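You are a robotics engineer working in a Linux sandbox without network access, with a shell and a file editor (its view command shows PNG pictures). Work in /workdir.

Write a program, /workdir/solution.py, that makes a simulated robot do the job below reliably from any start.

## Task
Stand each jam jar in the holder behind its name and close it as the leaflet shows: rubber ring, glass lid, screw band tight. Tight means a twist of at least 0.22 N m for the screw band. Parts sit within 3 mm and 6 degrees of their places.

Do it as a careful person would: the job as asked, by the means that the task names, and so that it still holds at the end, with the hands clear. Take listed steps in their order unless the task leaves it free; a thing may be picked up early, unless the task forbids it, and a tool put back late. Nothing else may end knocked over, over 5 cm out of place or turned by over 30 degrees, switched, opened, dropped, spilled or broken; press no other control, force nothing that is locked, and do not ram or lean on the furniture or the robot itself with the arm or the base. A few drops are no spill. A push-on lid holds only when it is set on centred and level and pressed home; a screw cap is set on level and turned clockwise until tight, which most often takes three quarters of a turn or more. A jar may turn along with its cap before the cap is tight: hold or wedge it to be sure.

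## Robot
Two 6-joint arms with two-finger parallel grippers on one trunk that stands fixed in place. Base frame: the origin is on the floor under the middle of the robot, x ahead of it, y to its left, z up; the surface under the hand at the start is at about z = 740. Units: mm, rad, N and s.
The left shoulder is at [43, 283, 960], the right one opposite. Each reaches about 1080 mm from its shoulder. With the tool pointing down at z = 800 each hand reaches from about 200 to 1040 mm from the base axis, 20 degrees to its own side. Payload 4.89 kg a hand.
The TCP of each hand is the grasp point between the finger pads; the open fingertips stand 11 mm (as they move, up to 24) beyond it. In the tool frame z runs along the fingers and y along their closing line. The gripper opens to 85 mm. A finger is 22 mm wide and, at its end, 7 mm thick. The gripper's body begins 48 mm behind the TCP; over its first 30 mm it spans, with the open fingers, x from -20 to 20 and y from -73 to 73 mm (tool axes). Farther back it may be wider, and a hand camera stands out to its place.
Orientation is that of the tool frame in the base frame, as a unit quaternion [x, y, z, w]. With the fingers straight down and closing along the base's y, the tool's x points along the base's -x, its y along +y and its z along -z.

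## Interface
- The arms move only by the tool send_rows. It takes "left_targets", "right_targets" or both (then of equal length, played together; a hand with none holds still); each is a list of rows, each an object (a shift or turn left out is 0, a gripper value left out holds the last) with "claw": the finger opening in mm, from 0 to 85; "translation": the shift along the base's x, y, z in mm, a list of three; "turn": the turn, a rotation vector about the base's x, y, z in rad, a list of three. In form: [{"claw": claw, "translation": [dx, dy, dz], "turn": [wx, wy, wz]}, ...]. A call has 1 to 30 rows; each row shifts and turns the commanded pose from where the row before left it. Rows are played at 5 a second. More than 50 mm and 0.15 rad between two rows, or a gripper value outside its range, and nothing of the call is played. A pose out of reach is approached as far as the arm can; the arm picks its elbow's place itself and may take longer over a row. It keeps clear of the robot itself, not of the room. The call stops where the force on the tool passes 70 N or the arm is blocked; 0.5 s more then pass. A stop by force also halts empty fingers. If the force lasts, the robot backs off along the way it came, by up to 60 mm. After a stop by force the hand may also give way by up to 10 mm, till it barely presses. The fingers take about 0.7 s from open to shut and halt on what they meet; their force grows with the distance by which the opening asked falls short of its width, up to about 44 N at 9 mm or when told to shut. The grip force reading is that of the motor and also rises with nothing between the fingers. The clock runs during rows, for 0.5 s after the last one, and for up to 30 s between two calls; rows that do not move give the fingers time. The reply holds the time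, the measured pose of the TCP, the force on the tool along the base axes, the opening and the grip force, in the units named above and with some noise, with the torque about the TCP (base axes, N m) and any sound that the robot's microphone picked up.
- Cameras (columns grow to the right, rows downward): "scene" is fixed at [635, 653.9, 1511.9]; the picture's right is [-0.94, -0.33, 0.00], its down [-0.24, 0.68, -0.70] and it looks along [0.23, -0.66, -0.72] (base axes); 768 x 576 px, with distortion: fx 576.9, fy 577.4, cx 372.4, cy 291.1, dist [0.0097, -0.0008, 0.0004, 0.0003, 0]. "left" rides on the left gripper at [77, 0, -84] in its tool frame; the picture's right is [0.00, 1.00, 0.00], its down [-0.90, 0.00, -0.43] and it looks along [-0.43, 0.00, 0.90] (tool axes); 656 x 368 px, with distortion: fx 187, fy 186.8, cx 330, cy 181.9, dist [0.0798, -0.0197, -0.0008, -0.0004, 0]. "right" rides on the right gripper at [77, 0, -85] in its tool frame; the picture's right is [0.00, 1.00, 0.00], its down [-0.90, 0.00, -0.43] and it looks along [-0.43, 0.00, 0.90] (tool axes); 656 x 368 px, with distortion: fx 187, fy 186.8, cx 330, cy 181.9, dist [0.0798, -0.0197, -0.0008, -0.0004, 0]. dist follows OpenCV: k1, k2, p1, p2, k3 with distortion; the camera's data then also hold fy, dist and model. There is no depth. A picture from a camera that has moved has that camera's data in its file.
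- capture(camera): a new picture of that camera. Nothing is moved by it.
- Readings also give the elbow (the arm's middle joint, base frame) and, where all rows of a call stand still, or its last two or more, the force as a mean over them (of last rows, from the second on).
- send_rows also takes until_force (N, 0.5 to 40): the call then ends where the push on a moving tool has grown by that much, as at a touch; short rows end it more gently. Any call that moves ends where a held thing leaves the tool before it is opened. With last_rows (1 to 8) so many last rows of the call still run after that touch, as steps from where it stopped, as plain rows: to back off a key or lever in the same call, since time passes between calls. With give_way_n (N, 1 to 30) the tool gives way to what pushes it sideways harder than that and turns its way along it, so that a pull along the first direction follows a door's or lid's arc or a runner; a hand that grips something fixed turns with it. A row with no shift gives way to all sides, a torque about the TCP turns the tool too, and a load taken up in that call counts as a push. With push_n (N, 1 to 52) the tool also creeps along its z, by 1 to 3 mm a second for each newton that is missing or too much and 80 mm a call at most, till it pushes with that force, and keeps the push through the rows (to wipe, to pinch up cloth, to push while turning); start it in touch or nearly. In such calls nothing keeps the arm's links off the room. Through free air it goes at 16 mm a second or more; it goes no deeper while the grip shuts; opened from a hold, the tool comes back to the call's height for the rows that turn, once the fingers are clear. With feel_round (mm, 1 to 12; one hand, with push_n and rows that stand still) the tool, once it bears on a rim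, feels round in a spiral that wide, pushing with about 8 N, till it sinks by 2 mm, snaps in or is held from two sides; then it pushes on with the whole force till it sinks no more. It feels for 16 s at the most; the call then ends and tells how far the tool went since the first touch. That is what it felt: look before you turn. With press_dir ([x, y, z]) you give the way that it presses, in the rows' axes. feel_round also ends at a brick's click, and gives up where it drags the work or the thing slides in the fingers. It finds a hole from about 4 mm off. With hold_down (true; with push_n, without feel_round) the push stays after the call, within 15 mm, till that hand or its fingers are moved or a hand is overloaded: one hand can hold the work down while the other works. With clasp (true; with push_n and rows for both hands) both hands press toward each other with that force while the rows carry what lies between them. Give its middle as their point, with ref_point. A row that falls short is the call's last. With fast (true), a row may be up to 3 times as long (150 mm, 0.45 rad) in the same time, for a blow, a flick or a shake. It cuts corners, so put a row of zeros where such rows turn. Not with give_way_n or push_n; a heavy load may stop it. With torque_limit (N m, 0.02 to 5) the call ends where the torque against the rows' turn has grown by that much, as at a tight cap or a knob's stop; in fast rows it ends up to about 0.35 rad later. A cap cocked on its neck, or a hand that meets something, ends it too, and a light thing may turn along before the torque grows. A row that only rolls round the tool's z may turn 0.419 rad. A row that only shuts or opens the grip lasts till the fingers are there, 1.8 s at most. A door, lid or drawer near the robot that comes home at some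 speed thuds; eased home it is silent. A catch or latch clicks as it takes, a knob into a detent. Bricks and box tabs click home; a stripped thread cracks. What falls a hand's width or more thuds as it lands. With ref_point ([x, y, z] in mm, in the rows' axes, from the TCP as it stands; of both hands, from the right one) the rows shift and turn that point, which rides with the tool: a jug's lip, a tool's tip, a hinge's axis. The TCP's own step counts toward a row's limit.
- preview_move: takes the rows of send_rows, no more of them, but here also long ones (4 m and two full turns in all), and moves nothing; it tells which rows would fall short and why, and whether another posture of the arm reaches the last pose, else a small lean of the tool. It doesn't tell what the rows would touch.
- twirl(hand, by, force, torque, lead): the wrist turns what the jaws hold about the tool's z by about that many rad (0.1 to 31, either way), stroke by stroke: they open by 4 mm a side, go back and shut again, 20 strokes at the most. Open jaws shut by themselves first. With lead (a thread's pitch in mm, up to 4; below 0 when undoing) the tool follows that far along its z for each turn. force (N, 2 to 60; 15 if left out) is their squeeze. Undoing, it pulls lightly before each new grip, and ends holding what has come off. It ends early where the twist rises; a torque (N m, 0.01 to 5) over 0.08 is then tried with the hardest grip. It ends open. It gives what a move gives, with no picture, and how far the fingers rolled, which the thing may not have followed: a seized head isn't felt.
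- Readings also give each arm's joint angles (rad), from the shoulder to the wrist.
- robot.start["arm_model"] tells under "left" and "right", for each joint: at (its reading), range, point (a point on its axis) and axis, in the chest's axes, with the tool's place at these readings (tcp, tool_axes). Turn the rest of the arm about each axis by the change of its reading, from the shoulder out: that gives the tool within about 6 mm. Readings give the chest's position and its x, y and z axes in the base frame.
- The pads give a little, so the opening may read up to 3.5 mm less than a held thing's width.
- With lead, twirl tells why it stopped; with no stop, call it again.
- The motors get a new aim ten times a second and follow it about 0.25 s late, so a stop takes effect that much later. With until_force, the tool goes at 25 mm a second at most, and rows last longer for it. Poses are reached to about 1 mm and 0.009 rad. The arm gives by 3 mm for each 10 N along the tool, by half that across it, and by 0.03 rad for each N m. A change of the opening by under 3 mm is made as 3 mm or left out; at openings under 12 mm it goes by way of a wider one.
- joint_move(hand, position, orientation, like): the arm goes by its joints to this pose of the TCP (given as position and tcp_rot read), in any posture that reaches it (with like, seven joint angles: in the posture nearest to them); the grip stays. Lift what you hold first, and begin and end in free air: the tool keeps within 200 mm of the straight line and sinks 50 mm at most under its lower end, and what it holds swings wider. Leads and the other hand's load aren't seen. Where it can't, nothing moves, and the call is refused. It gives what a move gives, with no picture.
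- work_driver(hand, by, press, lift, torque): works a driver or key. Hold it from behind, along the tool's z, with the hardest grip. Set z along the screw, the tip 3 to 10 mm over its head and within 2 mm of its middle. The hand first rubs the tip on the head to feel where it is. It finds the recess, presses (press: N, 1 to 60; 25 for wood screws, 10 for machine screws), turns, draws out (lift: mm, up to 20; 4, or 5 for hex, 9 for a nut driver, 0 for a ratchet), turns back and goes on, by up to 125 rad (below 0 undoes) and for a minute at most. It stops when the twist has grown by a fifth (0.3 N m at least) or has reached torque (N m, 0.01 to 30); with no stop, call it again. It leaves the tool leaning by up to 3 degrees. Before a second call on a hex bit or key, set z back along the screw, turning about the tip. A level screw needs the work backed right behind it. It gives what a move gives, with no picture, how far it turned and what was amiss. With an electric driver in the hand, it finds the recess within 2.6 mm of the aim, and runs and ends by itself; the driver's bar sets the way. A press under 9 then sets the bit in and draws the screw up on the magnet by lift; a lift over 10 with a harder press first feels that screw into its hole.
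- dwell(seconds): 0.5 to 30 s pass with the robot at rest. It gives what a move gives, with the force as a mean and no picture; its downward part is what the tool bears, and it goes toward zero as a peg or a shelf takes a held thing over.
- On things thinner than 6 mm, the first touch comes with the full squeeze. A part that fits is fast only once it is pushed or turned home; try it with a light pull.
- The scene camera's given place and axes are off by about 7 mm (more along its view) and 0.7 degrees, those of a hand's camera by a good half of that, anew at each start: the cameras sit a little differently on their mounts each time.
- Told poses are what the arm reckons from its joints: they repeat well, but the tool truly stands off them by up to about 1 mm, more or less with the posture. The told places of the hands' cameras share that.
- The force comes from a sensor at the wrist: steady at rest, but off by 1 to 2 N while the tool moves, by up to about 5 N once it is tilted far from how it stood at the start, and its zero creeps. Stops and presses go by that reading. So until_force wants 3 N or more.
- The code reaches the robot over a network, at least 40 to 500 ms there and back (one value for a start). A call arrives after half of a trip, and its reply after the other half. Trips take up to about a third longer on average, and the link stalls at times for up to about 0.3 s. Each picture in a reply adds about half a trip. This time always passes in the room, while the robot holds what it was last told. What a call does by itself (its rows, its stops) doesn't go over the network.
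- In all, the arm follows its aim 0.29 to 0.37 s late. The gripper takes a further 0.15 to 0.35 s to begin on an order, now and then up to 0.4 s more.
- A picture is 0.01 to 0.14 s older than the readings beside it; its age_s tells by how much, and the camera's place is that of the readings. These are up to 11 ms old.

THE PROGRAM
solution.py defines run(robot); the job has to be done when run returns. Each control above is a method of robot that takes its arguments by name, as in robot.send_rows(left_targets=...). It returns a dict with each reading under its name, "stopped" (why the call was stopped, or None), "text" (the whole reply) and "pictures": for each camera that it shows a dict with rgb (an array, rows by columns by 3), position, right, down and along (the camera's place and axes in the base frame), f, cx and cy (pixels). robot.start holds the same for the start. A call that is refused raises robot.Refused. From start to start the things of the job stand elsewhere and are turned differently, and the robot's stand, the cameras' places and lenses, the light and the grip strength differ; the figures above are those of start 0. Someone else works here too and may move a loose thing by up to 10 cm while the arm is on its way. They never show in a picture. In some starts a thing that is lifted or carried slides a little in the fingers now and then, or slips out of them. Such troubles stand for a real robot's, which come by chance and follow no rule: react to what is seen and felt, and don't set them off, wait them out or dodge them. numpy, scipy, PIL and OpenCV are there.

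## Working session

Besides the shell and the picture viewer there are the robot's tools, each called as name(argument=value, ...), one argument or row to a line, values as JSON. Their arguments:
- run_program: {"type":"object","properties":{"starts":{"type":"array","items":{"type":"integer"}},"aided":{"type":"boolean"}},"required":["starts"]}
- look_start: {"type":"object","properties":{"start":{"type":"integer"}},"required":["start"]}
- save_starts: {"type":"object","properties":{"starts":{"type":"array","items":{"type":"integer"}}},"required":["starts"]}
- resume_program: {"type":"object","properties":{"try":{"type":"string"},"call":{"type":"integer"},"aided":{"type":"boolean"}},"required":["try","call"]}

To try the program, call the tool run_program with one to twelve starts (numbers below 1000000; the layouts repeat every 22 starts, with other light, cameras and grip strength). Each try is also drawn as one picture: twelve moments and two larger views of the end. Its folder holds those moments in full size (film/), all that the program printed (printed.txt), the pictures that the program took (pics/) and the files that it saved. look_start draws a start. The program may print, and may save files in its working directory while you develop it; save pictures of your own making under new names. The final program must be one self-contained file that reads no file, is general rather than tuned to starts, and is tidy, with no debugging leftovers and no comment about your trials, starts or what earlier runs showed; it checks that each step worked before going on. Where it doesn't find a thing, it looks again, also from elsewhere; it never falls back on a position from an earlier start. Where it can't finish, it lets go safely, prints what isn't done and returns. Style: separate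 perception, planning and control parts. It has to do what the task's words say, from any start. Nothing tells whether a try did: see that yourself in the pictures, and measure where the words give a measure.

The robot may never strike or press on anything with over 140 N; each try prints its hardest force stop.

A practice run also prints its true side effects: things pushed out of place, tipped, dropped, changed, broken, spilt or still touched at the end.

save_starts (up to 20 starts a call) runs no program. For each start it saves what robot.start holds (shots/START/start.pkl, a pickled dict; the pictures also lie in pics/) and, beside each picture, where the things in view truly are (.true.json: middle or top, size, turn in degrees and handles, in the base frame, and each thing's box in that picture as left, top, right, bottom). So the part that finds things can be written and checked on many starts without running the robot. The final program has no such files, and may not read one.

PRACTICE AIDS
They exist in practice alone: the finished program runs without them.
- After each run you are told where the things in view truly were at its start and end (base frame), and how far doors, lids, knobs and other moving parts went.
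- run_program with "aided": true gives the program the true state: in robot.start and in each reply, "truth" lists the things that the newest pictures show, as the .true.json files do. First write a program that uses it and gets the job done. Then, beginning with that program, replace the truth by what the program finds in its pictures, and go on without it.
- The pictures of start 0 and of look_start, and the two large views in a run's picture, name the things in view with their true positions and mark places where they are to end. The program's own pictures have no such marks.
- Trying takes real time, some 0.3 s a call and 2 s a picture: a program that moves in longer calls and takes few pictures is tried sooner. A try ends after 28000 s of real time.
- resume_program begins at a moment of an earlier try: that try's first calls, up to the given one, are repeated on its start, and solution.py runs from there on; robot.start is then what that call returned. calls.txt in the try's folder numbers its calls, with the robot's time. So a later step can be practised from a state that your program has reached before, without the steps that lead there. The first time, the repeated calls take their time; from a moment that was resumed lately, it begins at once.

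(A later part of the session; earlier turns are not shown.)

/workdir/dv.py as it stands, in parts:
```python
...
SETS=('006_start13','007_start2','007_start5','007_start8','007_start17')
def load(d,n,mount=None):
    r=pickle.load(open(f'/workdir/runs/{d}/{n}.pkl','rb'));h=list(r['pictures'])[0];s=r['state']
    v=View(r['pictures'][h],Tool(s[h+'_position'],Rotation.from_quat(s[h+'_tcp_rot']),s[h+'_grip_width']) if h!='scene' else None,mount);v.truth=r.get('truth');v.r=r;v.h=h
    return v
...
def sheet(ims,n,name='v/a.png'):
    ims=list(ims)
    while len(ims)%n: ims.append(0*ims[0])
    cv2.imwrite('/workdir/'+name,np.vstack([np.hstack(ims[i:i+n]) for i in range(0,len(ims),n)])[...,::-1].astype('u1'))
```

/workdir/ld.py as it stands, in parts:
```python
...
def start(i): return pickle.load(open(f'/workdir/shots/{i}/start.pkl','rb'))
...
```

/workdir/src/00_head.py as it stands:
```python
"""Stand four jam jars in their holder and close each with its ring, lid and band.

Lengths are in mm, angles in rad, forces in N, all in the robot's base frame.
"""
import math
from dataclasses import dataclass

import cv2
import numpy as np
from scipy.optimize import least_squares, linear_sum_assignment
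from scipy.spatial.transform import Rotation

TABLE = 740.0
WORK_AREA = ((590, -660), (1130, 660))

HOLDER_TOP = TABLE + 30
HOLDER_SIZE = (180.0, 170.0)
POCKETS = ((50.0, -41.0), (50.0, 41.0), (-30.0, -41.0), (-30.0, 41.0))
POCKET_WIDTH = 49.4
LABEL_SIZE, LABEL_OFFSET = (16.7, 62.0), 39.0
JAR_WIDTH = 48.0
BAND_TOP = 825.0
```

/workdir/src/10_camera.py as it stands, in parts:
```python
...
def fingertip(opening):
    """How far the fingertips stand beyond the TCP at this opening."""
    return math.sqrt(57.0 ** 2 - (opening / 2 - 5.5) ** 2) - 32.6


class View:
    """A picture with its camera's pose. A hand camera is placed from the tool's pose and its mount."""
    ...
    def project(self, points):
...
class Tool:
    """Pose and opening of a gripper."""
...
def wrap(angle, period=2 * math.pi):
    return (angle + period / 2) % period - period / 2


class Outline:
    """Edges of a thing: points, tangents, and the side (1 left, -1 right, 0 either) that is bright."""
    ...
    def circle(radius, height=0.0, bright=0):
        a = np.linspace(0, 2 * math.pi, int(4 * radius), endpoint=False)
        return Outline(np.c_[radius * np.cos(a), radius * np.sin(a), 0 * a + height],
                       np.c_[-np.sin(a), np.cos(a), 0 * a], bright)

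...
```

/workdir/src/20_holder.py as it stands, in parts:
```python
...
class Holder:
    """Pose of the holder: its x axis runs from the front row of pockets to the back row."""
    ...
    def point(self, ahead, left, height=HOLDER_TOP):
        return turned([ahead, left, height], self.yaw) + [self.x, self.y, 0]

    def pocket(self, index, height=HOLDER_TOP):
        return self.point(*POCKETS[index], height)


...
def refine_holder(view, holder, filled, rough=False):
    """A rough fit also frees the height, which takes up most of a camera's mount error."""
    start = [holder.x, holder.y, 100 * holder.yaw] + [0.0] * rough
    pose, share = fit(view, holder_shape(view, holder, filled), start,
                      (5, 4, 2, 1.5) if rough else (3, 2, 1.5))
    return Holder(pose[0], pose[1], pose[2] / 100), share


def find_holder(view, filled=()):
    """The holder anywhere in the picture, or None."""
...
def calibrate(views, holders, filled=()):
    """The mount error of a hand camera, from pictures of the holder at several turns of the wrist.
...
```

View /workdir/v/a.png

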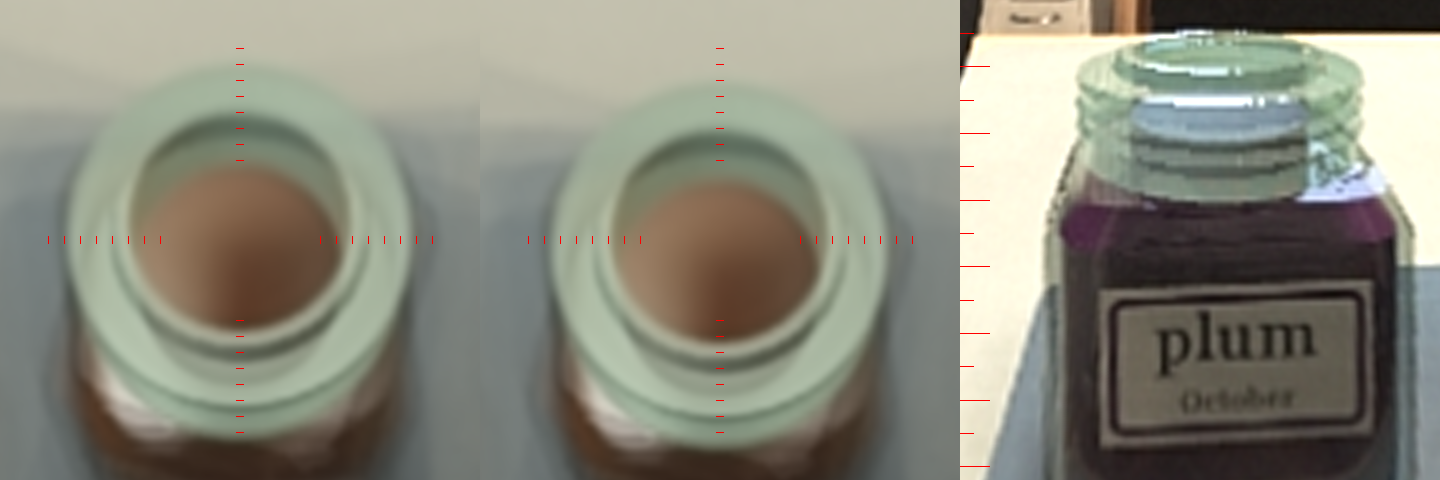

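```bash
cd /workdir
cat > src/50_plan.py <<'E'
# ================================================================== planning

def hand_rotation(yaw=0.0, lean=0.0):
    """Fingers down and closing along y, leaned outwards about that line, then turned by yaw."""
    return Rotation.from_euler("ZY", [yaw, math.pi - lean])


def in_reach(side, position, rotation):
    """Whether the arm gets there with its elbow still a little bent."""
    sign = SIDES[side]
    z = rotation.apply([0, 0, 1])
    wrist = np.asarray(position) - HAND_LENGTH * z - [SHOULDER[0], sign * SHOULDER[1], SHOULDER[2]]
    swing = math.atan2(wrist[1], wrist[0]) + sign * math.asin(ARM_OFFSET / math.hypot(*wrist[:2]))
    across = np.array([-math.sin(swing), math.cos(swing), 0])
    link = np.cross(z, across)
    span = wrist - WRIST_LINK * link / np.linalg.norm(link)
    return np.linalg.norm(span - across * (span @ across)) < ARM_SPAN


def least_lean(side, positions, yaw=0.0, most=40):
    """The smallest lean with which all these positions are in reach, or None."""
    for degrees in range(most + 1):
        rotation = hand_rotation(yaw, math.radians(degrees))
        if all(in_reach(side, position, rotation) for position in positions):
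            return math.radians(degrees)
    return None


def tip_drop(opening, lean=0.0):
    """How far the lowest corner of a finger lies below the TCP."""
    return fingertip(opening) * math.cos(lean) + FINGER_WIDTH / 2 * abs(math.sin(lean))


E
cat > src/60_arm.py <<'E'
# =================================================================== control

class Setback(Exception):
    """A step did not work out; it may be tried again."""


def up(height):
    return np.array([0.0, 0.0, height])


class Arm:
    """One arm with its gripper and camera, moved by absolute poses."""

    def __init__(self, robot, side):
        self.robot, self.side, self.mount = robot, side, None
        self.read(robot.start)
        self.aim, self.aim_rotation = self.position, self.rotation

    def read(self, reply):
        self.reply = reply
        self.position = np.array(reply[self.side + "_position"], float)
        self.rotation = Rotation.from_quat(reply[self.side + "_tcp_rot"])
        self.opening = reply[self.side + "_grip_width"]
        self.force = np.array(reply[self.side + "_wrist_force"], float)
        self.moment = np.array(reply[self.side + "_moment"], float)

    def resync(self):
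        self.aim, self.aim_rotation = self.position, self.rotation

    def play(self, rows, **options):
        """Send rows; returns why they were stopped, or None."""
        for first in range(0, len(rows), 30):
            self.read(self.robot.send_rows(**{self.side + "_targets": rows[first:first + 30]}, **options))
            if self.reply["stopped"]:
                break
        return self.reply["stopped"]

    def travel(self, position=None, rotation=None, opening=None, step=45.0, **options):
        """Go in a straight line, starting and ending softly; returns why it was stopped, or None."""
        position = self.aim if position is None else np.array(position, float)
        rotation = self.aim_rotation if rotation is None else rotation
        shift, turn = position - self.aim, (rotation * self.aim_rotation.inv()).as_rotvec()
        count = math.ceil(max(np.linalg.norm(shift) / step, np.linalg.norm(turn) / 0.14, 1))
        parts = np.r_[0.5, np.ones(count - 1), 0.5] / count if count > 1 else [1.0]
        rows = [{"translation": (shift * part).tolist(), "turn": (turn * part).tolist()} for part in parts]
        if opening is not None:
            rows[0]["claw"] = float(opening)
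        stopped = self.play(rows + [{"translation": [0, 0, 0]}], **options)
        miss = (self.rotation * rotation.inv()).as_rotvec()
        if stopped or np.linalg.norm(self.position - position) > 3 or np.linalg.norm(miss) > 0.03:
            self.resync()
        else:
            self.aim = position + 0.3 * (self.position - position)
            self.aim_rotation = Rotation.from_rotvec(0.5 * miss) * rotation
        return stopped

    def move(self, position=None, rotation=None, opening=None, step=45.0):
        """A move through free air, which has to arrive."""
        goal = self.aim if position is None else position
        stopped = self.travel(position, rotation, opening, step)
        if stopped or np.linalg.norm(self.position - goal) > 6:
            raise Setback(f"the {self.side} hand did not arrive ({stopped or 'out of reach'})")

    def settle(self, position, rotation, tolerance=0.3, tries=8):
        """Repeat a short move until the hand's reading is sideways within the tolerance."""
        for attempt in range(tries):
            self.move(position + up(0.5 * (attempt % 2)), rotation, step=12.0)
            off = np.linalg.norm((self.position - position)[:2])
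            if off < tolerance * (1 + attempt / tries) and (self.rotation * rotation.inv()).magnitude() < 0.008:
                return

    def feel(self, position, force=5.0, step=5.0):
        """Move until something is touched; tells whether it was."""
        return bool(self.travel(position, step=step, until_force=force))

    def press(self, force, seconds=1.0, **options):
        """Creep straight down until the hand pushes with this force."""
        rows = [{"translation": [0, 0, 0]}] * max(2, round(5 * seconds))
        stopped = self.play(rows, push_n=force, press_dir=[0, 0, -1], **options)
        self.resync()
        return stopped

    def grip(self, opening):
        self.play([{"claw": float(opening)}] * 2)
        return self.opening

    def look(self):
        picture = self.robot.capture(camera=self.side)["pictures"][self.side]
        return View(picture, Tool(self.position, self.rotation, self.opening), self.mount)


E
cat >> src/00_head.py <<'E'
SIDES = {"left": 1, "right": -1}
SHOULDER = (60.0, 420.0, 960.0)
ARM_SPAN, ARM_OFFSET, WRIST_LINK, HAND_LENGTH = 809.0, 134.0, 100.0, 142.0
FINGER_WIDTH = 22.0


E
cat > devhook.py <<'E'

# ---- development logging
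import pickle as _pk, contextlib as _cl, traceback as _tb
np.set_printoptions(precision=2,suppress=True,linewidth=220)
_N=[0];_LOG=[None]
def log(*a):
    if _LOG[0] is None: _LOG[0]=open('log.txt','w')
    print(*a,file=_LOG[0],flush=True)
class _Proxy:
    def __init__(s,r): s._r=r;s.start=r.start;s.Refused=r.Refused;s.state=r.start;s.truth=r.start.get('truth')
    def __getattr__(s,name):
        f=getattr(s._r,name)
        def call(**kw):
            import sys
            rep=f(**kw);_N[0]+=1
            if rep.get('truth'): s.truth=rep['truth']
            fr=sys._getframe(1);st=[]
            while fr and len(st)<5: st.append(fr.f_code.co_name);fr=fr.f_back
            st=[x for x in st if x not in('play','travel','<lambda>','_inner','attempt')][:3]
            if name=='capture':
                r=dict(rep);r['state']={k:v for k,v in s.state.items() if k not in('pictures','truth','text','arm_model')}
                me=sys._getframe(1).f_locals.get('self');r['mount']=getattr(me,'mount',None);r['by']=st
                _pk.dump(r,open(f'p{_N[0]}.pkl','wb'));log(f'#{_N[0]} pic',kw['camera'],'<'.join(st))
            elif 't' in rep:
                s.state=rep;h=kw.get('hand') or ('left' if 'left_targets' in kw else 'right' if 'right_targets' in kw else getattr(sys._getframe(1).f_locals.get('self'),'side','left'))
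                e=Rotation.from_quat(rep[h+'_tcp_rot'])*Rotation.from_quat([0,1,0,0]).inv()
                txt=' '.join(x for x in rep['text'].split('\n') if not x.startswith(('left_','right_','chest','t:','left joints','right joints')))
                log(f'#{_N[0]} t{rep["t"]}',h[0],'<'.join(st),rep[h+'_position'],np.round(e.as_euler('ZYX',degrees=True),1).tolist(),'F',rep[h+'_wrist_force'],'Mz',rep[h+'_moment'][2],'w',rep[h+'_grip_width'],rep[h+'_finger_force'],txt.replace('the force on the tool changed by as much as was asked; the commanded pose now lies on the row\'s line, as far along as the tool got','TOUCH'))
            return rep
        return call
_inner=run
def run(robot):
    try: _inner(_Proxy(robot))
    except Exception:
        log(_tb.format_exc());raise
E
cat > exp1.py <<'E'
def T(robot,n): return [t for t in robot.truth if n in t['name']]
def cal(A,H):
    s=SIDES[A.side];views=[]
    for yaw,a,b,z in [(0,55,50,850),(0,55,-50,850),(0,40,0,905),(75,0,0,850),(130,0,0,850),(-80,0,0,850)]:
        y=math.radians(yaw*s)
        if yaw: a,b=55*math.cos(y),55*math.sin(y)
        A.move(H.point(a,b,z),hand_rotation(H.yaw+y),85);views.append(A.look())
    hs=[refine_holder(v,H,(),True)[0] for v in views]
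    A.mount,H,sh=calibrate(views,hs);log('cal',np.degrees(A.mount[:3]),A.mount[3:],H,sh)
    A.move(H.point(40,0,880),hand_rotation(H.yaw));return H
def run(robot):
    L,R=Arm(robot,'left'),Arm(robot,'right')
    R.move([560,-400,950],hand_rotation());L.move([800,40,920],hand_rotation())
    H=find_holder(L.look());p=H.point(-38,0,753+tip_drop(32));l=least_lean('left',[p+up(40)],H.yaw)
    L.move(p+up(40),hand_rotation(H.yaw,l),58);L.feel(p,10);L.grip(0)
    L.travel(L.aim+[680-H.x,0,0],step=15);L.grip(55);L.move(L.position+up(60));L.move([730,0,900],hand_rotation(),85)
    H=find_holder(L.look());H=cal(L,H);L.move([560,400,950],hand_rotation());cal(R,H);R.move([560,-400,950],hand_rotation())
    import pickle;pickle.dump((L.mount,R.mount),open('mounts.pkl','wb'))
    for k,n in enumerate(['apricot','straw','goose','plum']):
        J=T(robot,n)[0];c=np.array(J['centre'],float);yaw=wrap(math.radians(J['yaw']+90),math.pi/2)
        l=least_lean('left',[c+up(75)],yaw);L.move(c+up(75),hand_rotation(yaw,l),70);v=L.look()
        o=Outline.circle(13.6,62,-1)+Outline.circle(21.2,59.3)
        q,sh=fit(v,lambda p:o.at([p[0],p[1],752]),c[:2]);log('jar',n,q,sh,c)
        p=np.r_[q,752+27+tip_drop(48,l)];L.settle(p+up(30),hand_rotation(yaw,l),.5);L.feel(p,8);L.grip(30);L.look();z0=L.position[2]-752
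        L.move(L.position+up(70),step=20);v=L.look();log('held',T(robot,n),z0)
        L.move(H.pocket(k,770+z0+60),hand_rotation(H.yaw,l),step=30);v=L.look();H,sh=refine_holder(v,H,range(k));log(H,sh,T(robot,n),T(robot,'holder'))
        L.settle(H.pocket(k,770+z0+3),hand_rotation(H.yaw,l),.25);L.look()
        if k%2==0: L.press(5,2.5)
        else: L.feel(L.aim-up(35),5,2)
        log('base at',L.position[2]-z0)
        if L.position[2]-z0>765:
            L.press(10,2,feel_round=3);log('base at',L.position[2]-z0)
        L.grip(58);L.move(L.position+up(70),step=20);L.look();log(T(robot,n),H.pocket(k))
E
cat > build.sh <<'E'
#!/bin/bash
# build.sh [extra files]: concatenates src and extras into solution.py
cd /workdir; cat src/*.py "$@" > solution.py; python3 -c "import ast;ast.parse(open('solution.py').read())"
E
chmod +x build.sh; ./build.sh exp1.py devhook.py
```

```text
(no output)
```

run_program(
  starts=[1],
  aided=true,
)

```text
start 1: the program crashed; ended at 42 s after 22 calls; force stops 0; side effects: none; picture: runs/008_start1/film.png
truly, at the start (base frame, mm): marble jar holder middle [906.0, 11.0, 755.0], turned -89.0 degrees; strawberry jam jar middle [935.0, 239.0, 783.0], turned -86.0 degrees; apricot jam jar middle [942.0, 159.0, 783.0], turned -86.0 degrees; plum jam jar middle [923.0, 398.0, 783.0], turned -86.0 degrees; gooseberry jam jar middle [929.0, 318.0, 783.0], turned -86.0 degrees; rubber ring middle [841.0, 392.0, 762.0], turned -86.0 degrees; rubber ring middle [848.0, 312.0, 762.0], turned -86.0 degrees; rubber ring middle [854.0, 232.0, 762.0], turned -86.0 degrees; rubber ring middle [860.0, 153.0, 762.0], turned -86.0 degrees; glass lid middle [795.0, -175.0, 753.0], turned -74.0 degrees; glass lid middle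 [816.0, -252.0, 753.0], turned -74.0 degrees; glass lid middle [838.0, -329.0, 753.0], turned -74.0 degrees; glass lid middle [860.0, -406.0, 753.0], turned -74.0 degrees; screw band middle [874.0, -153.0, 762.0], turned -164.0 degrees; screw band middle [895.0, -230.0, 762.0], turned -164.0 degrees; screw band middle [917.0, -307.0, 762.0], turned -164.0 degrees
truly, at the end (base frame, mm): marble jar holder middle [686.0, 12.0, 755.0], turned -90.0 degrees; strawberry jam jar middle [935.0, 239.0, 783.0], turned -86.0 degrees; apricot jam jar middle [942.0, 159.0, 783.0], turned -86.0 degrees; plum jam jar middle [923.0, 398.0, 783.0], turned -86.0 degrees; gooseberry jam jar middle [929.0, 318.0, 783.0], turned -86.0 degrees; rubber ring middle [841.0, 392.0, 762.0], turned -86.0 degrees; rubber ring middle [848.0, 312.0, 762.0], turned -86.0 degrees; rubber ring middle [854.0, 232.0, 762.0], turned -86.0 degrees; rubber ring middle [860.0, 153.0, 762.0], turned -86.0 degrees; glass lid middle [795.0, -175.0, 753.0], turned -74.0 degrees; glass lid middle [816.0, -252.0, 753.0], turned -74.0 degrees; glass lid middle [838.0, -329.0, 753.0], turned -74.0 degrees; glass lid middle [860.0, -406.0, 753.0], turned -74.0 degrees; screw band middle [874.0, -153.0, 762.0], turned -164.0 degrees; screw band middle [895.0, -230.0, 762.0], turned -164.0 degrees; screw band middle [917.0, -307.0, 762.0], turned -164.0 degrees
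Traceback (most recent call last):
  File "solution.py", line 518, in run
    try: _inner(_Proxy(robot))
         ~~~~~~^^^^^^^^^^^^^^^
  File "solution.py", line 469, in run
    H=find_holder(L.look());H=cal(L,H);L.move([560,400,950],hand_rotation());cal(R,H);R.move([560,-400,950],hand_rotation())
                              ~~~^^^^^
  File "solution.py", line 459, in cal
    A.move(H.point(a,b,z),hand_rotation(H.yaw+y),85);views.append(A.look())
    ~~~~~~^^^^^^^^^^^^^^^^^^^^^^^^^^^^^^^^^^^^^^^^^^
  File "solution.py", line 423, in move
    raise Setback(f"the {self.side} hand did not arrive ({stopped or 'out of reach'})")
<run_path>.Setback: the left hand did not arrive (out of reach)
```

```bash
cd /workdir; tail -22 runs/008_start1/log.txt | grep "^#" | tail -6 | cut -c1-400; python3 -c "
from dv import *
for d in SETS[:2]:
  for h in 'lr':
    for k in (2,3,5,6):
        v=load(d,f'cal{h}{k}');s=v.r['state'];print(h,k,s[v.h+'_joint angles'],np.round((v.tool.rotation*hand_rotation().inv()).as_euler('ZYX',degrees=True)[0]),s.get(v.h+\" joints allow a turn about the tool's z of\"))
"
```

```text
#17 pic left look<cal<run
#18 t36.9 l move<cal<run [700.3, 64.5, 850.5] [75.0, 0.2, 0.1] F [0.3, -0.4, 0.4] Mz -0.01 w 85.1 0.1 
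#19 pic left look<cal<run
#20 t40.0 l move<cal<run [651.3, 53.7, 849.8] [129.7, 0.3, 0.0] F [0.4, -0.2, -0.1] Mz 0.0 w 85.1 0.0 
#21 pic left look<cal<run
#22 t42.1 l move<cal<run [659.6, 39.2, 849.9] [153.8, -0.0, 0.4] F [-0.5, 0.2, -0.1] Mz 0.0 w 85.1 0.1 left hand out of reach, approached as far as the arm can: row 4 (row 4: joint 6 at its end (1 is at the shoulder); short by 3.0 mm and 0.07 rad)
l 2 [0.321, 0.792, 0.0, 1.22, 2.016, 1.573, 1.998] 96.0 [5.061, -1.047]
l 3 [0.38, 0.761, 0.0, 1.276, 2.044, 1.564, 3.06] 154.0 [6.109, 0.0]
l 5 [0.431, 1.009, 0.0, 0.808, 1.812, 1.58, -0.684] -64.0 [2.269, -3.665]
l 6 [0.443, 0.824, 0.0, 1.155, 1.979, 1.564, -2.072] -144.0 [0.873, -5.061]
r 2 [0.312, 0.864, 0.0, 1.084, 1.946, 1.569, 1.431] -64.0 [1.571, -4.363]
r 3 [0.363, 0.738, 0.0, 1.318, 2.059, 1.567, 2.876] -144.0 [0.175, -5.934]
r 5 [0.447, 0.937, 0.0, 0.942, 1.878, 1.571, -1.227] 96.0 [4.189, -1.745]
r 6 [0.414, 0.763, 0.0, 1.272, 2.037, 1.566, -2.663] 176.0 [5.585, -0.349]
l 2 [0.241, 0.749, 0.0, 1.297, 2.054, 1.567, 1.758] 87.0 [4.712, -1.222]
l 3 [0.305, 0.693, 0.0, 1.398, 2.086, 1.559, 3.061] 158.0 [6.109, 0.0]
l 5 [0.37, 0.895, 0.0, 1.026, 1.929, 1.567, -0.902] -73.0 [2.094, -3.84]
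l 6 [0.37, 0.731, 0.0, 1.328, 2.066, 1.576, -2.3] -153.0 [0.698, -5.236]
r 2 [0.379, 0.911, 0.0, 0.993, 1.908, 1.569, 1.655] -73.0 [1.396, -4.712]
r 3 [0.443, 0.819, 0.0, 1.164, 1.983, 1.567, 3.061] -150.0 [0.0, -6.109]
r 5 [0.504, 1.072, 0.0, 0.684, 1.754, 1.567, -1.011] 87.0 [4.014, -1.92]
r 6 [0.492, 0.859, 0.0, 1.093, 1.95, 1.569, -2.417] 167.0 [5.411, -0.524]
```

```bash
cd /workdir; python3 - <<'E'
p='src/60_arm.py';s=open(p).read()
a=s.index("        shift, turn = position - self.aim");b=s.index("        if opening is not None:")
s=s[:a]+"        rows = straight_rows(position - self.aim, self.aim_rotation, rotation, step)\n"+s[b:]
open(p,'w').write(s)
p='src/50_plan.py';s=open(p).read()
s=s.replace('''def in_reach(''','''def yaw_of(rotation):
    closing = rotation.apply([0, 1, 0])
    return math.atan2(-closing[0], closing[1])


def straight_rows(shift, start, end, step):
    """Rows for a straight move that starts and ends softly and never winds the wrist past its back."""
    yaws = yaw_of(start), yaw_of(end)
    first, last = (Rotation.from_euler("z", -yaw) * r for yaw, r in zip(yaws, (start, end)))
    tilt, sweep = (last * first.inv()).as_rotvec(), yaws[1] - yaws[0]
    count = math.ceil(max(np.linalg.norm(shift) / step, (np.linalg.norm(tilt) + abs(sweep)) / 0.14, 1))
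    marks = np.r_[0, (np.arange(count) + 0.5) / count, 1] if count > 1 else np.array([0.0, 1.0])
    poses = [Rotation.from_euler("z", yaws[0] + mark * sweep) * Rotation.from_rotvec(mark * tilt) * first
             for mark in marks]
    return [{"translation": (shift * part).tolist(), "turn": (after * before.inv()).as_rotvec().tolist()}
            for part, before, after in zip(np.diff(marks), poses, poses[1:])]


def in_reach(''')
open(p,'w').write(s)
E
./build.sh exp1.py devhook.py
```

```text
(no output)
```

run_program(
  starts=[1],
  aided=true,
)

```text
start 1: the program ran to its end; ended at 235 s after 128 calls; force stops 0; side effects: none; picture: runs/009_start1/film.png
truly, at the start (base frame, mm): marble jar holder middle [906.0, 11.0, 755.0], turned -89.0 degrees; strawberry jam jar middle [935.0, 239.0, 783.0], turned -86.0 degrees; apricot jam jar middle [942.0, 159.0, 783.0], turned -86.0 degrees; plum jam jar middle [923.0, 398.0, 783.0], turned -86.0 degrees; gooseberry jam jar middle [929.0, 318.0, 783.0], turned -86.0 degrees; rubber ring middle [841.0, 392.0, 762.0], turned -86.0 degrees; rubber ring middle [848.0, 312.0, 762.0], turned -86.0 degrees; rubber ring middle [854.0, 232.0, 762.0], turned -86.0 degrees; rubber ring middle [860.0, 153.0, 762.0], turned -86.0 degrees; glass lid middle [795.0, -175.0, 753.0], turned -74.0 degrees; glass lid middle [816.0, -252.0, 753.0], turned -74.0 degrees; glass lid middle [838.0, -329.0, 753.0], turned -74.0 degrees; glass lid middle [860.0, -406.0, 753.0], turned -74.0 degrees; screw band middle [874.0, -153.0, 762.0], turned -164.0 degrees; screw band middle [895.0, -230.0, 762.0], turned -164.0 degrees; screw band middle [917.0, -307.0, 762.0], turned -164.0 degrees
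truly, at the end (base frame, mm): marble jar holder middle [687.0, 11.0, 755.0], turned -90.0 degrees; strawberry jam jar middle [738.0, 52.0, 783.0], turned -90.0 degrees; apricot jam jar middle [737.0, -30.0, 783.0], turned -89.0 degrees; plum jam jar middle [657.0, 52.0, 783.0], turned -90.0 degrees; gooseberry jam jar middle [657.0, -30.0, 783.0], turned -89.0 degrees; rubber ring middle [841.0, 392.0, 762.0], turned -86.0 degrees; rubber ring middle [848.0, 312.0, 762.0], turned -86.0 degrees; rubber ring middle [854.0, 232.0, 762.0], turned -86.0 degrees; rubber ring middle [860.0, 153.0, 762.0], turned -86.0 degrees; glass lid middle [795.0, -175.0, 753.0], turned -74.0 degrees; glass lid middle [816.0, -252.0, 753.0], turned -74.0 degrees; glass lid middle [838.0, -329.0, 753.0], turned -74.0 degrees; glass lid middle [860.0, -406.0, 753.0], turned -74.0 degrees; screw band middle [874.0, -153.0, 762.0], turned -164.0 degrees; screw band middle [895.0, -230.0, 762.0], turned -164.0 degrees; screw band middle [917.0, -307.0, 762.0], turned -164.0 degrees
```

```bash
cd /workdir; d=$(ls -d runs/* | tail -1); grep -v "<cal<\| pic \|move<run\|move<settle" $d/log.txt | sed "s/np.float64//g; s/'name': //g; s/'size'[^]]*], //g; s/'foot_top_z'[^]]*]//g; s/\(\.[0-9][0-9]\)[0-9]*/\1/g" | cut -c1-260; grep -c settle $d/log.txt
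```

```text
#5 t13.0 l feel<run<run [867.7, 10.0, 776.1] [0.0, 0.0, 0.0] F [0.0, -0.2, 0.9] Mz 0.01 w 58.3 0.0 
#6 t14.9 l grip<run<run [867.7, 9.9, 776.3] [0.1, 0.0, -0.1] F [0.1, 0.1, 1.3] Mz 0.09 w 32.5 29.9 
#7 t19.4 l run<run<<module> [644.9, 10.5, 775.3] [0.2, -0.2, -0.0] F [8.0, 0.2, 0.1] Mz 0.01 w 32.5 29.7 
#8 t21.5 l grip<run<run [645.0, 10.5, 775.3] [0.2, -0.2, 0.1] F [0.4, 0.1, -0.2] Mz 0.01 w 55.3 0.0 
cal [-0.45  0.01 -0.38] [   0.95  -33.37 -114.77] Holder(x=(687.34), y=(10.66), yaw=(0.00)) 0.94
cal [0.07 0.01 0.05] [   3.51  -28.09 -113.36] Holder(x=(687.24), y=(11.28), yaw=(0.00)) 0.94
jar apricot [941.89 158.5 ] 0.79 [942. 159. 783.]
#44 t96.6 l feel<run<run [941.9, 158.3, 800.8] [4.0, -0.9, 0.1] F [0.5, -0.4, 0.6] Mz 0.02 w 69.9 0.2 
#45 t98.6 l grip<run<run [941.9, 158.2, 800.9] [4.0, -0.9, 0.1] F [0.7, -0.2, 0.5] Mz 0.03 w 48.1 29.9 
held [{'apricot jam jar', 'centre': [939.0, 159.0, 853.0], 'yaw': -86.0, 'tilt': 0, }] 48.89
Holder(x=(686.98), y=(10.23), yaw=(0.00)) 0.88 [{'apricot jam jar', 'centre': [738.0, -30.0, 861.0], 'yaw': -90.0, 'tilt': 0, }] [{'marble jar holder', 'centre': [687.0, 11.0, 755.0], 'yaw': -90.0, 'tilt': 0, }]
#57 t116.6 l press<run<run [737.1, -30.4, 801.1] [0.3, -1.1, 0.1] F [-0.2, 0.6, 3.7] Mz -0.01 w 48.1 30.0 
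base at 752.2
#58 t118.7 l grip<run<run [737.1, -30.4, 801.1] [0.3, -1.1, 0.1] F [0.0, 0.0, 0.5] Mz 0.01 w 58.3 0.1 
[{'apricot jam jar', 'centre': [737.0, -30.0, 783.0], 'yaw': -90.0, 'tilt': 0, }] [737.18 -30.52 770.  ]
jar straw [935.98 238.22] 0.83 [935. 239. 783.]
#65 t130.4 l feel<run<run [936.4, 238.1, 800.3] [3.9, -0.1, -0.0] F [0.1, -0.3, 0.9] Mz 0.02 w 70.5 0.1 
#66 t132.0 l grip<run<run [936.4, 238.2, 800.5] [3.9, -0.1, -0.1] F [0.7, 0.0, 0.9] Mz 0.01 w 48.1 30.0 
held [{'strawberry jam jar', 'centre': [935.0, 239.0, 853.0], 'yaw': -86.0, 'tilt': 0, }] 48.5
Holder(x=(686.96), y=(10.49), yaw=(0.00)) 0.89 [{'strawberry jam jar', 'centre': [735.0, 52.0, 861.0], 'yaw': -89.0, 'tilt': 0, }] [{'marble jar holder', 'centre': [687.0, 11.0, 755.0], 'yaw': -90.0, 'tilt': 0, }]
#81 t152.6 l feel<run<run [736.9, 52.0, 816.4] [0.6, 0.0, -0.2] F [0.4, -0.2, -1.2] Mz 0.02 w 48.1 30.3 stopped in row 7 (left hand): TOUCH
base at 767.9
#82 t160.1 l press<run<run [738.7, 51.1, 800.7] [-0.3, -0.0, -0.1] F [-1.0, 0.7, 1.6] Mz 0.0 w 48.1 30.0 the left tool went since the first touch: [1.3, -1.1, 0.0] stopped in row 10 (left hand): it sank and bears again, or is held from two sides; the commanded
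base at 752.2
#83 t161.9 l grip<run<run [738.8, 51.1, 800.7] [-0.3, -0.0, -0.1] F [0.3, -0.1, 0.4] Mz 0.02 w 58.3 0.0 
[{'strawberry jam jar', 'centre': [738.0, 52.0, 783.0], 'yaw': -90.0, 'tilt': 0, }] [736.8   51.69 770.  ]
jar goose [929.94 317.91] 0.83 [929. 318. 783.]
#89 t172.2 l feel<run<run [929.8, 318.1, 800.4] [4.4, -0.2, 0.1] F [0.2, -0.3, 0.6] Mz 0.04 w 70.5 0.0 
#90 t174.1 l grip<run<run [929.8, 318.0, 800.6] [4.4, -0.2, 0.1] F [0.0, -0.6, 0.8] Mz 0.03 w 48.1 29.3 
held [{'gooseberry jam jar', 'centre': [930.0, 318.0, 853.0], 'yaw': -86.0, 'tilt': 0, }] 48.60
Holder(x=(687.09), y=(10.45), yaw=(0.00)) 0.80 [{'gooseberry jam jar', 'centre': [657.0, -30.0, 861.0], 'yaw': -90.0, 'tilt': 1, }] [{'marble jar holder', 'centre': [687.0, 11.0, 755.0], 'yaw': -90.0, 'tilt': 0, }]
#105 t196.7 l press<run<run [657.2, -30.9, 801.0] [0.5, 0.1, 0.1] F [-0.2, 0.3, 0.2] Mz 0.02 w 48.1 29.8 
base at 752.4
#106 t198.4 l grip<run<run [657.2, -30.9, 801.0] [0.5, 0.1, 0.1] F [0.4, -0.4, 0.7] Mz 0.02 w 58.3 0.2 
[{'gooseberry jam jar', 'centre': [657.0, -30.0, 783.0], 'yaw': -89.0, 'tilt': 0, }] [657.18 -30.61 770.  ]
jar plum [923.92 397.9 ] 0.81 [923. 398. 783.]
#113 t211.0 l feel<run<run [923.9, 398.3, 799.9] [4.1, 0.0, -0.1] F [0.2, -0.1, 0.8] Mz 0.02 w 70.5 0.0 
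#114 t213.2 l grip<run<run [923.9, 398.4, 800.0] [4.1, 0.1, -0.2] F [0.4, 0.4, 0.9] Mz 0.01 w 48.1 29.6 
held [{'plum jam jar', 'centre': [923.0, 399.0, 854.0], 'yaw': -86.0, 'tilt': 0, }] 48.0
Holder(x=(687.43), y=(10.48), yaw=(0.00)) 0.80 [{'plum jam jar', 'centre': [656.0, 52.0, 861.0], 'yaw': -90.0, 'tilt': 0, }] [{'marble jar holder', 'centre': [687.0, 11.0, 755.0], 'yaw': -90.0, 'tilt': 0, }]
#125 t231.1 l feel<run<run [657.5, 51.2, 800.0] [0.0, 0.0, -0.1] F [-0.2, -0.1, 0.8] Mz 0.03 w 48.1 29.7 stopped in row 14 (left hand): TOUCH
base at 752.0
#126 t232.7 l grip<run<run [657.5, 51.2, 800.0] [0.0, 0.0, -0.1] F [0.2, -0.1, 0.7] Mz 0.03 w 58.3 0.1 
[{'plum jam jar', 'centre': [657.0, 52.0, 783.0], 'yaw': -90.0, 'tilt': 0, }] [657.23  51.34 770.  ]
32
```

```bash
cd /workdir
python3 - <<'E'
import pickle
m=pickle.load(open('/workdir/runs/009_start1/mounts.pkl','rb'))
open('/workdir/exp2.py','w').write(f'''
def T(robot,n): return [t for t in robot.truth if n in t['name']]
def S(ts): return [(t['centre'],t['tilt']) for t in ts]
JAR=Outline.circle(13.6,62,-1)+Outline.circle(21.2,59.3)
RING=Outline.circle(21.2,4,1)+Outline.circle(16.35,4,-1)
LID=Outline.circle(21.1,7.5,1)
BAND=Outline.circle(23.9,20.7,1)+Outline.circle(14.6,20.7,-1)
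def F(v,o,c,z):
    q,sh=fit(v,lambda p:o.at([p[0],p[1],z]),c[:2]);return q,sh
def F3(v,o,c):
    q,sh=fit(v,lambda p:o.at(p),c);return q,sh
def run(robot):
    L,R=Arm(robot,'left'),Arm(robot,'right');L.mount=np.array({m[0].tolist()});R.mount=np.array({m[1].tolist()})
    H=Holder(687.2,10.7,0);D=hand_rotation()
    L.move([760,100,900],D);L.look();rings=[t['centre'] for t in T(robot,'ring')]
    for k,w in enumerate([41,40,39,37]):
        c=np.array(rings[k],float);L.move(np.r_[c[:2],870],D,54);L.move(c+up(55));q,sh=F(L.look(),RING,c,760);log('= ring',q,sh,c)
        p=np.r_[q,760.7+tip_drop(w)];L.settle(p+up(10),D,.5);L.move(p,step=5);L.grip(w);L.look();z0=L.position[2]-760
        L.move(L.position+up(100),step=20);v=L.look();q,sh=F3(v,RING,L.position-up(z0));log('= held',q-L.position,sh,z0,S(T(robot,'ring'))[k]);off=(q-L.position)
        L.move(H.pocket(k,811+z0+45),step=30);v=L.look();j,sh=F(v,JAR,H.pocket(k),752);q,s2=F3(v,RING,L.position+off);off=q-L.position;log('= jar',j,sh,off,s2)
        L.settle(np.r_[j-off[:2],814+z0+3],D,.25);L.look();L.press(3,1.5);log('= base',L.position[2]-z0);L.look()
        L.grip(52);L.move(L.position+up(45),step=15);v=L.look();log('= on',F3(v,RING,np.r_[j,811.3]),S(T(robot,'ring'))[k])
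    L.move([560,400,950],D)
    R.move([780,-250,900],D);R.look();lids=[t['centre'] for t in T(robot,'lid')];bands=[t['centre'] for t in T(robot,'band')]
    J=[]
    for k in range(2):
        c=np.array(lids[k],float);R.move(np.r_[c[:2],870],D,56);R.move(c+up(60));q,sh=F(R.look(),LID,c,752);log('= lid',q,sh,c)
        p=np.r_[q,753.2+tip_drop(42)];R.settle(p+up(12),D,.5);R.move(p,step=5);R.grip(36);R.look();z0=R.position[2]-752
        R.move(R.position+up(115),step=20);v=R.look();q,sh=F3(v,LID,R.position-up(z0));log('= held',q-R.position,sh,z0);off=(q-R.position)
        R.move(H.pocket(k,815+z0+45),step=30);v=R.look();j,sh=F(v,Outline.circle(13.6,62,-1),H.pocket(k),752);q,s2=F3(v,LID,R.position+off);log('= jar',j,sh,q-R.position,s2);J.append(j)
        R.settle(np.r_[j,815+6+z0+3],D,.25);R.look();R.press(4,1.5);log('= base',R.position[2]-z0)
        if R.position[2]-z0>817: R.press(8,2,feel_round=2);log('= base',R.position[2]-z0)
        R.grip(54);R.move(R.position+up(45),step=15);v=R.look();log('= on',S(T(robot,'lid'))[k],S(T(robot,'ring'))[k])
    for k in range(2):
        c=np.array(bands[k],float);R.move(np.r_[c[:2],870],D,64);R.move(c+up(60));q,sh=F(R.look(),BAND,c,752);log('= band',q,sh,c)
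        p=np.r_[q,752+5+tip_drop(50)];R.settle(p+up(20),D,.5);R.move(p,step=8);R.grip(42);R.look();z0=R.position[2]-752
        R.move(R.position+up(115),step=20);v=R.look();q,sh=F3(v,BAND,R.position-up(z0));log('= held',q-R.position,sh,z0);off=(q-R.position)
        R.move(H.pocket(k,823+z0+45),step=30);v=R.look()
        R.settle(np.r_[J[k]-off[:2],823+z0+3],D,.25);R.look();R.press(4,2);log('= base',R.position[2]-z0,S(T(robot,'band'))[k])
        if k==0:
            for i in range(3):
                R.read(robot.twirl(hand='right',by=12,force=25,torque=.35,lead=3));R.resync();log('= tw',T(robot,'band')[k],T(robot,'apricot'));break
        else:
            for i in range(10):
                R.play([dict(turn=[0,0,-.26])]*2,push_n=4,torque_limit=.35);R.resync();log('= tu',T(robot,'band')[k]['yaw'],S(T(robot,'band'))[k],T(robot,'straw')[0]['yaw'])
                if R.reply['stopped']: break
                if i==4: R.grip(60);R.move(R.position,D);R.grip(42)
        R.grip(62);R.move(R.position+up(45),step=15);R.move(None,D);R.look()
''')
E
./build.sh exp2.py devhook.py; cat > lg.sh <<'E'
#!/bin/bash
# lg.sh dir pattern-to-drop
d=${1:-$(ls -d /workdir/runs/* | tail -1)}
grep -v "${2:- pic \| move<}" $d/log.txt | sed "s/np.float64//g; s/'name': //g; s/'size'[^]]*], //g; s/'foot_top_z'[^]]*]//g; s/\(\.[0-9][0-9]\)[0-9]*/\1/g; s/array//g; s/<run//g; s/<<module>//; s/  */ /g" | cut -c1-${W:-330}
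E
chmod +x lg.sh
```

```text
(no output)
```

resume_program(
  try="runs/009_start1",
  call=128,
  aided=true,
)

```text
start 1: the program crashed; ended at 286 s after 35 calls; force stops 0; side effects: none; picture: runs/010_start1/film.png
truly, at the start (base frame, mm): marble jar holder middle [906.0, 11.0, 755.0], turned -89.0 degrees; strawberry jam jar middle [935.0, 239.0, 783.0], turned -86.0 degrees; apricot jam jar middle [942.0, 159.0, 783.0], turned -86.0 degrees; plum jam jar middle [923.0, 398.0, 783.0], turned -86.0 degrees; gooseberry jam jar middle [929.0, 318.0, 783.0], turned -86.0 degrees; rubber ring middle [841.0, 392.0, 762.0], turned -86.0 degrees; rubber ring middle [848.0, 312.0, 762.0], turned -86.0 degrees; rubber ring middle [854.0, 232.0, 762.0], turned -86.0 degrees; rubber ring middle [860.0, 153.0, 762.0], turned -86.0 degrees; glass lid middle [795.0, -175.0, 753.0], turned -74.0 degrees; glass lid middle [816.0, -252.0, 753.0], turned -74.0 degrees; glass lid middle [838.0, -329.0, 753.0], turned -74.0 degrees; glass lid middle [860.0, -406.0, 753.0], turned -74.0 degrees; screw band middle [874.0, -153.0, 762.0], turned -164.0 degrees; screw band middle [895.0, -230.0, 762.0], turned -164.0 degrees; screw band middle [917.0, -307.0, 762.0], turned -164.0 degrees
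truly, at the end (base frame, mm): marble jar holder middle [687.0, 11.0, 755.0], turned -90.0 degrees; strawberry jam jar middle [738.0, 52.0, 783.0], turned -90.0 degrees; apricot jam jar middle [737.0, -30.0, 783.0], turned -89.0 degrees; plum jam jar middle [657.0, 52.0, 783.0], turned -90.0 degrees; gooseberry jam jar middle [657.0, -30.0, 783.0], turned -89.0 degrees; rubber ring middle [841.0, 392.0, 762.0], turned -86.0 degrees; rubber ring middle [847.0, 312.0, 762.0], turned -86.0 degrees; rubber ring middle [854.0, 232.0, 762.0], turned -86.0 degrees; rubber ring middle [860.0, 153.0, 762.0], turned -86.0 degrees; glass lid middle [795.0, -175.0, 753.0], turned -74.0 degrees; glass lid middle [816.0, -252.0, 753.0], turned -74.0 degrees; glass lid middle [838.0, -329.0, 753.0], turned -74.0 degrees; glass lid middle [860.0, -406.0, 753.0], turned -74.0 degrees; screw band middle [874.0, -153.0, 762.0], turned -164.0 degrees; screw band middle [895.0, -230.0, 762.0], turned -164.0 degrees; screw band middle [917.0, -307.0, 762.0], turned -164.0 degrees
Traceback (most recent call last):
  File "solution.py", line 548, in run
    try: _inner(_Proxy(robot))
         ~~~~~~^^^^^^^^^^^^^^^
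  File "solution.py", line 486, in run
    L.move(L.position+up(100),step=20);v=L.look();q,sh=F3(v,RING,L.position-up(z0));log('= held',q-L.position,sh,z0,S(T(robot,'ring'))[k]);off=(q-L.position)
    ~~~~~~^^^^^^^^^^^^^^^^^^^^^^^^^^^^
  File "solution.py", line 438, in move
    raise Setback(f"the {self.side} hand did not arrive ({stopped or 'out of reach'})")
<run_path>.Setback: the left hand did not arrive (stopped in row 3 (left hand): the held thing left the tool; the commanded pose is now the measured one)
```

```bash
cd /workdir; ./lg.sh "" " pic \| move<\|grip<.* w [56]"
```

```text
= ring [841.5 391.34] 0.93 [841. 392. 762.]
#9 t249.1 l grip [841.8, 391.3, 783.5] [-0.0, 0.3, -0.1] F [-0.1, -0.2, 0.8] Mz 0.02 w 42.4 1.5 
= held [ -2.18 0.36 -18.75] 0.0 23.5 ([841.0, 392.0, 762.0], 0)
= jar [737.71 -30.36] 0.52 [ -5.27 0.16 -14.73] 0.15
#23 t269.9 l press [743.0, -30.5, 835.0] [-0.0, 0.3, -0.1] F [0.1, -0.2, 1.2] Mz 0.02 w 41.2 0.1 
= base 811.5
= on (([738.88, -30.71, 802.64]), (0.57)) ([841.0, 392.0, 762.0], 0)
= ring [847.54 311.79] 0.96 [848. 312. 762.]
#33 t284.6 l grip [847.5, 311.7, 782.9] [-0.0, -0.1, 0.1] F [0.6, -0.5, 0.5] Mz 0.02 w 42.4 4.1 
Traceback (most recent call last):
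 File "solution.py", line 548, in run
 try: _inner(_Proxy(robot))
 ~~~~~~^^^^^^^^^^^^^^^
 File "solution.py", line 486, in run
 L.move(L.position+up(100),step=20);v=L.look();q,sh=F3(v,RING,L.position-up(z0));log('= held',q-L.position,sh,z0,S(T(robot,'ring'))[k]);off=(q-L.position)
 ~~~~~~^^^^^^^^^^^^^^^^^^^^^^^^^^^^
 File "solution.py", line 438, in move
 raise Setback(f"the {self.side} hand did not arrive ({stopped or 'out of reach'})")
_path>.Setback: the left hand did not arrive (stopped in row 3 (left hand): the held thing left the tool; the commanded pose is now the measured one)
```

```bash
cd /workdir; grep -n "#\(7\|8\|9\|10\|11\|12\|31\|32\|33\|34\|35\) " runs/010_start1/log.txt | cut -c1-170; cat >> dv.py <<'E'
def P(d,n):
    r=pickle.load(open(f'/workdir/runs/{d}/p{n}.pkl','rb'));return load(d,f'p{n}',r['mount'])
def crop(v,p,half=45,size=380):
    u=np.clip(v.project(np.array(p,float)).astype(int),half,np.array(v.rgb.shape[1::-1])-half)
    return cv2.resize(v.rgb[u[1]-half:u[1]+half,u[0]-half:u[0]+half][::-1,::-1],(size,size),interpolation=cv2.INTER_CUBIC).clip(0,255)
E
grep " pic " runs/009_start1/log.txt | sed -n '15,20p' | cut -d' ' -f1 | tr '\n' ' '; python3 -c "
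from dv import *
a=[P('010_start1',n) for n in (10,34)];b=[P('009_start1',n) for n in (48,50)]
sheet([crop(v,v.tool.position-up(20),50) for v in a]+[crop(v,v.tool.position-up(15),70) for v in b],4)"
```

```text
8:#7 t245.5 l move<settle<run [841.6, 391.2, 793.8] [-0.0, 0.3, -0.1] F [-0.2, -0.5, 0.6] Mz 0.03 w 54.3 0.1 
9:#8 t247.4 l move<run<run [841.8, 391.3, 783.4] [-0.0, 0.3, -0.1] F [-0.1, -0.2, 0.7] Mz 0.03 w 54.3 0.1 
10:#9 t249.1 l grip<run<run [841.8, 391.3, 783.5] [-0.0, 0.3, -0.1] F [-0.1, -0.2, 0.8] Mz 0.02 w 42.4 1.5 
11:#10 pic left look<run<run
12:#11 t252.0 l move<run<run [841.7, 391.1, 883.6] [-0.0, 0.3, -0.1] F [0.0, -0.3, -0.4] Mz 0.03 w 41.2 0.0 
13:#12 pic left look<run<run
37:#31 t281.2 l move<settle<run [847.7, 311.4, 792.8] [-0.0, -0.1, 0.1] F [-0.1, -0.5, 1.0] Mz 0.02 w 55.3 0.1 
38:#32 t282.9 l move<run<run [847.4, 311.7, 783.6] [-0.0, -0.1, 0.1] F [0.1, -0.5, 1.1] Mz 0.02 w 55.3 0.0 
39:#33 t284.6 l grip<run<run [847.5, 311.7, 782.9] [-0.0, -0.1, 0.1] F [0.6, -0.5, 0.5] Mz 0.02 w 42.4 4.1 
40:#34 pic left look<run<run
41:#35 t286.2 l move<run<run [847.3, 311.4, 823.3] [-0.0, -0.2, 0.1] F [0.3, -0.3, 0.4] Mz 0.02 w 40.5 0.0 stopped in row 3 (left hand): the held thing left the tool; the
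#41 #46 #48 #50 #56 #60 
```

View /workdir/v/a.png

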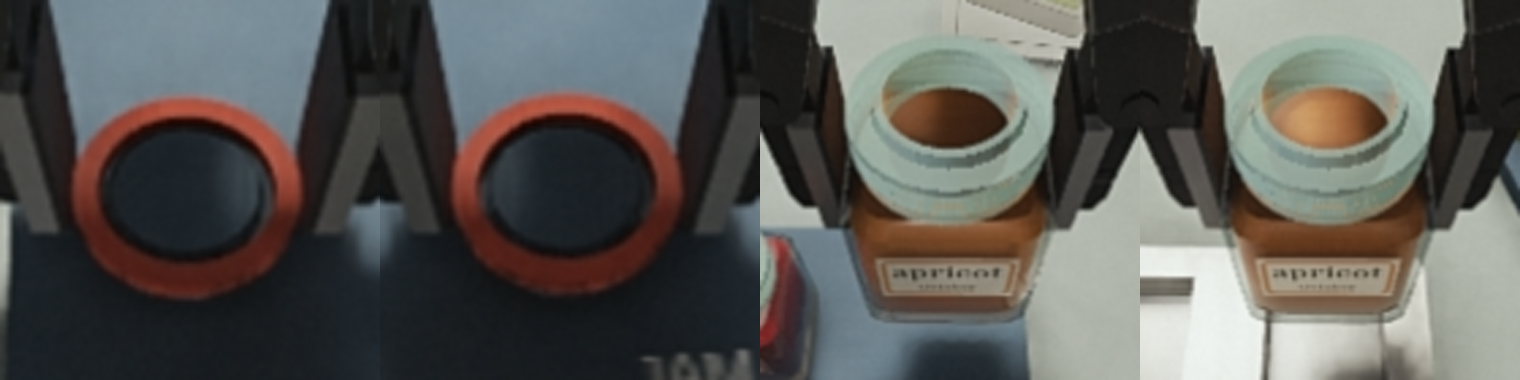

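```bash
cd /workdir; sed -i 's/enumerate(\[41,40,39,37\])/enumerate([37,34,30,38])/; s/760.7+tip_drop(w)/760.2+tip_drop(42)/; s/L.move(L.position+up(100),step=20);v/L.move(L.position+up(8),step=2);L.move(L.position+up(92),step=20);v/' exp2.py; ./build.sh exp2.py devhook.py
```

```text
(no output)
```

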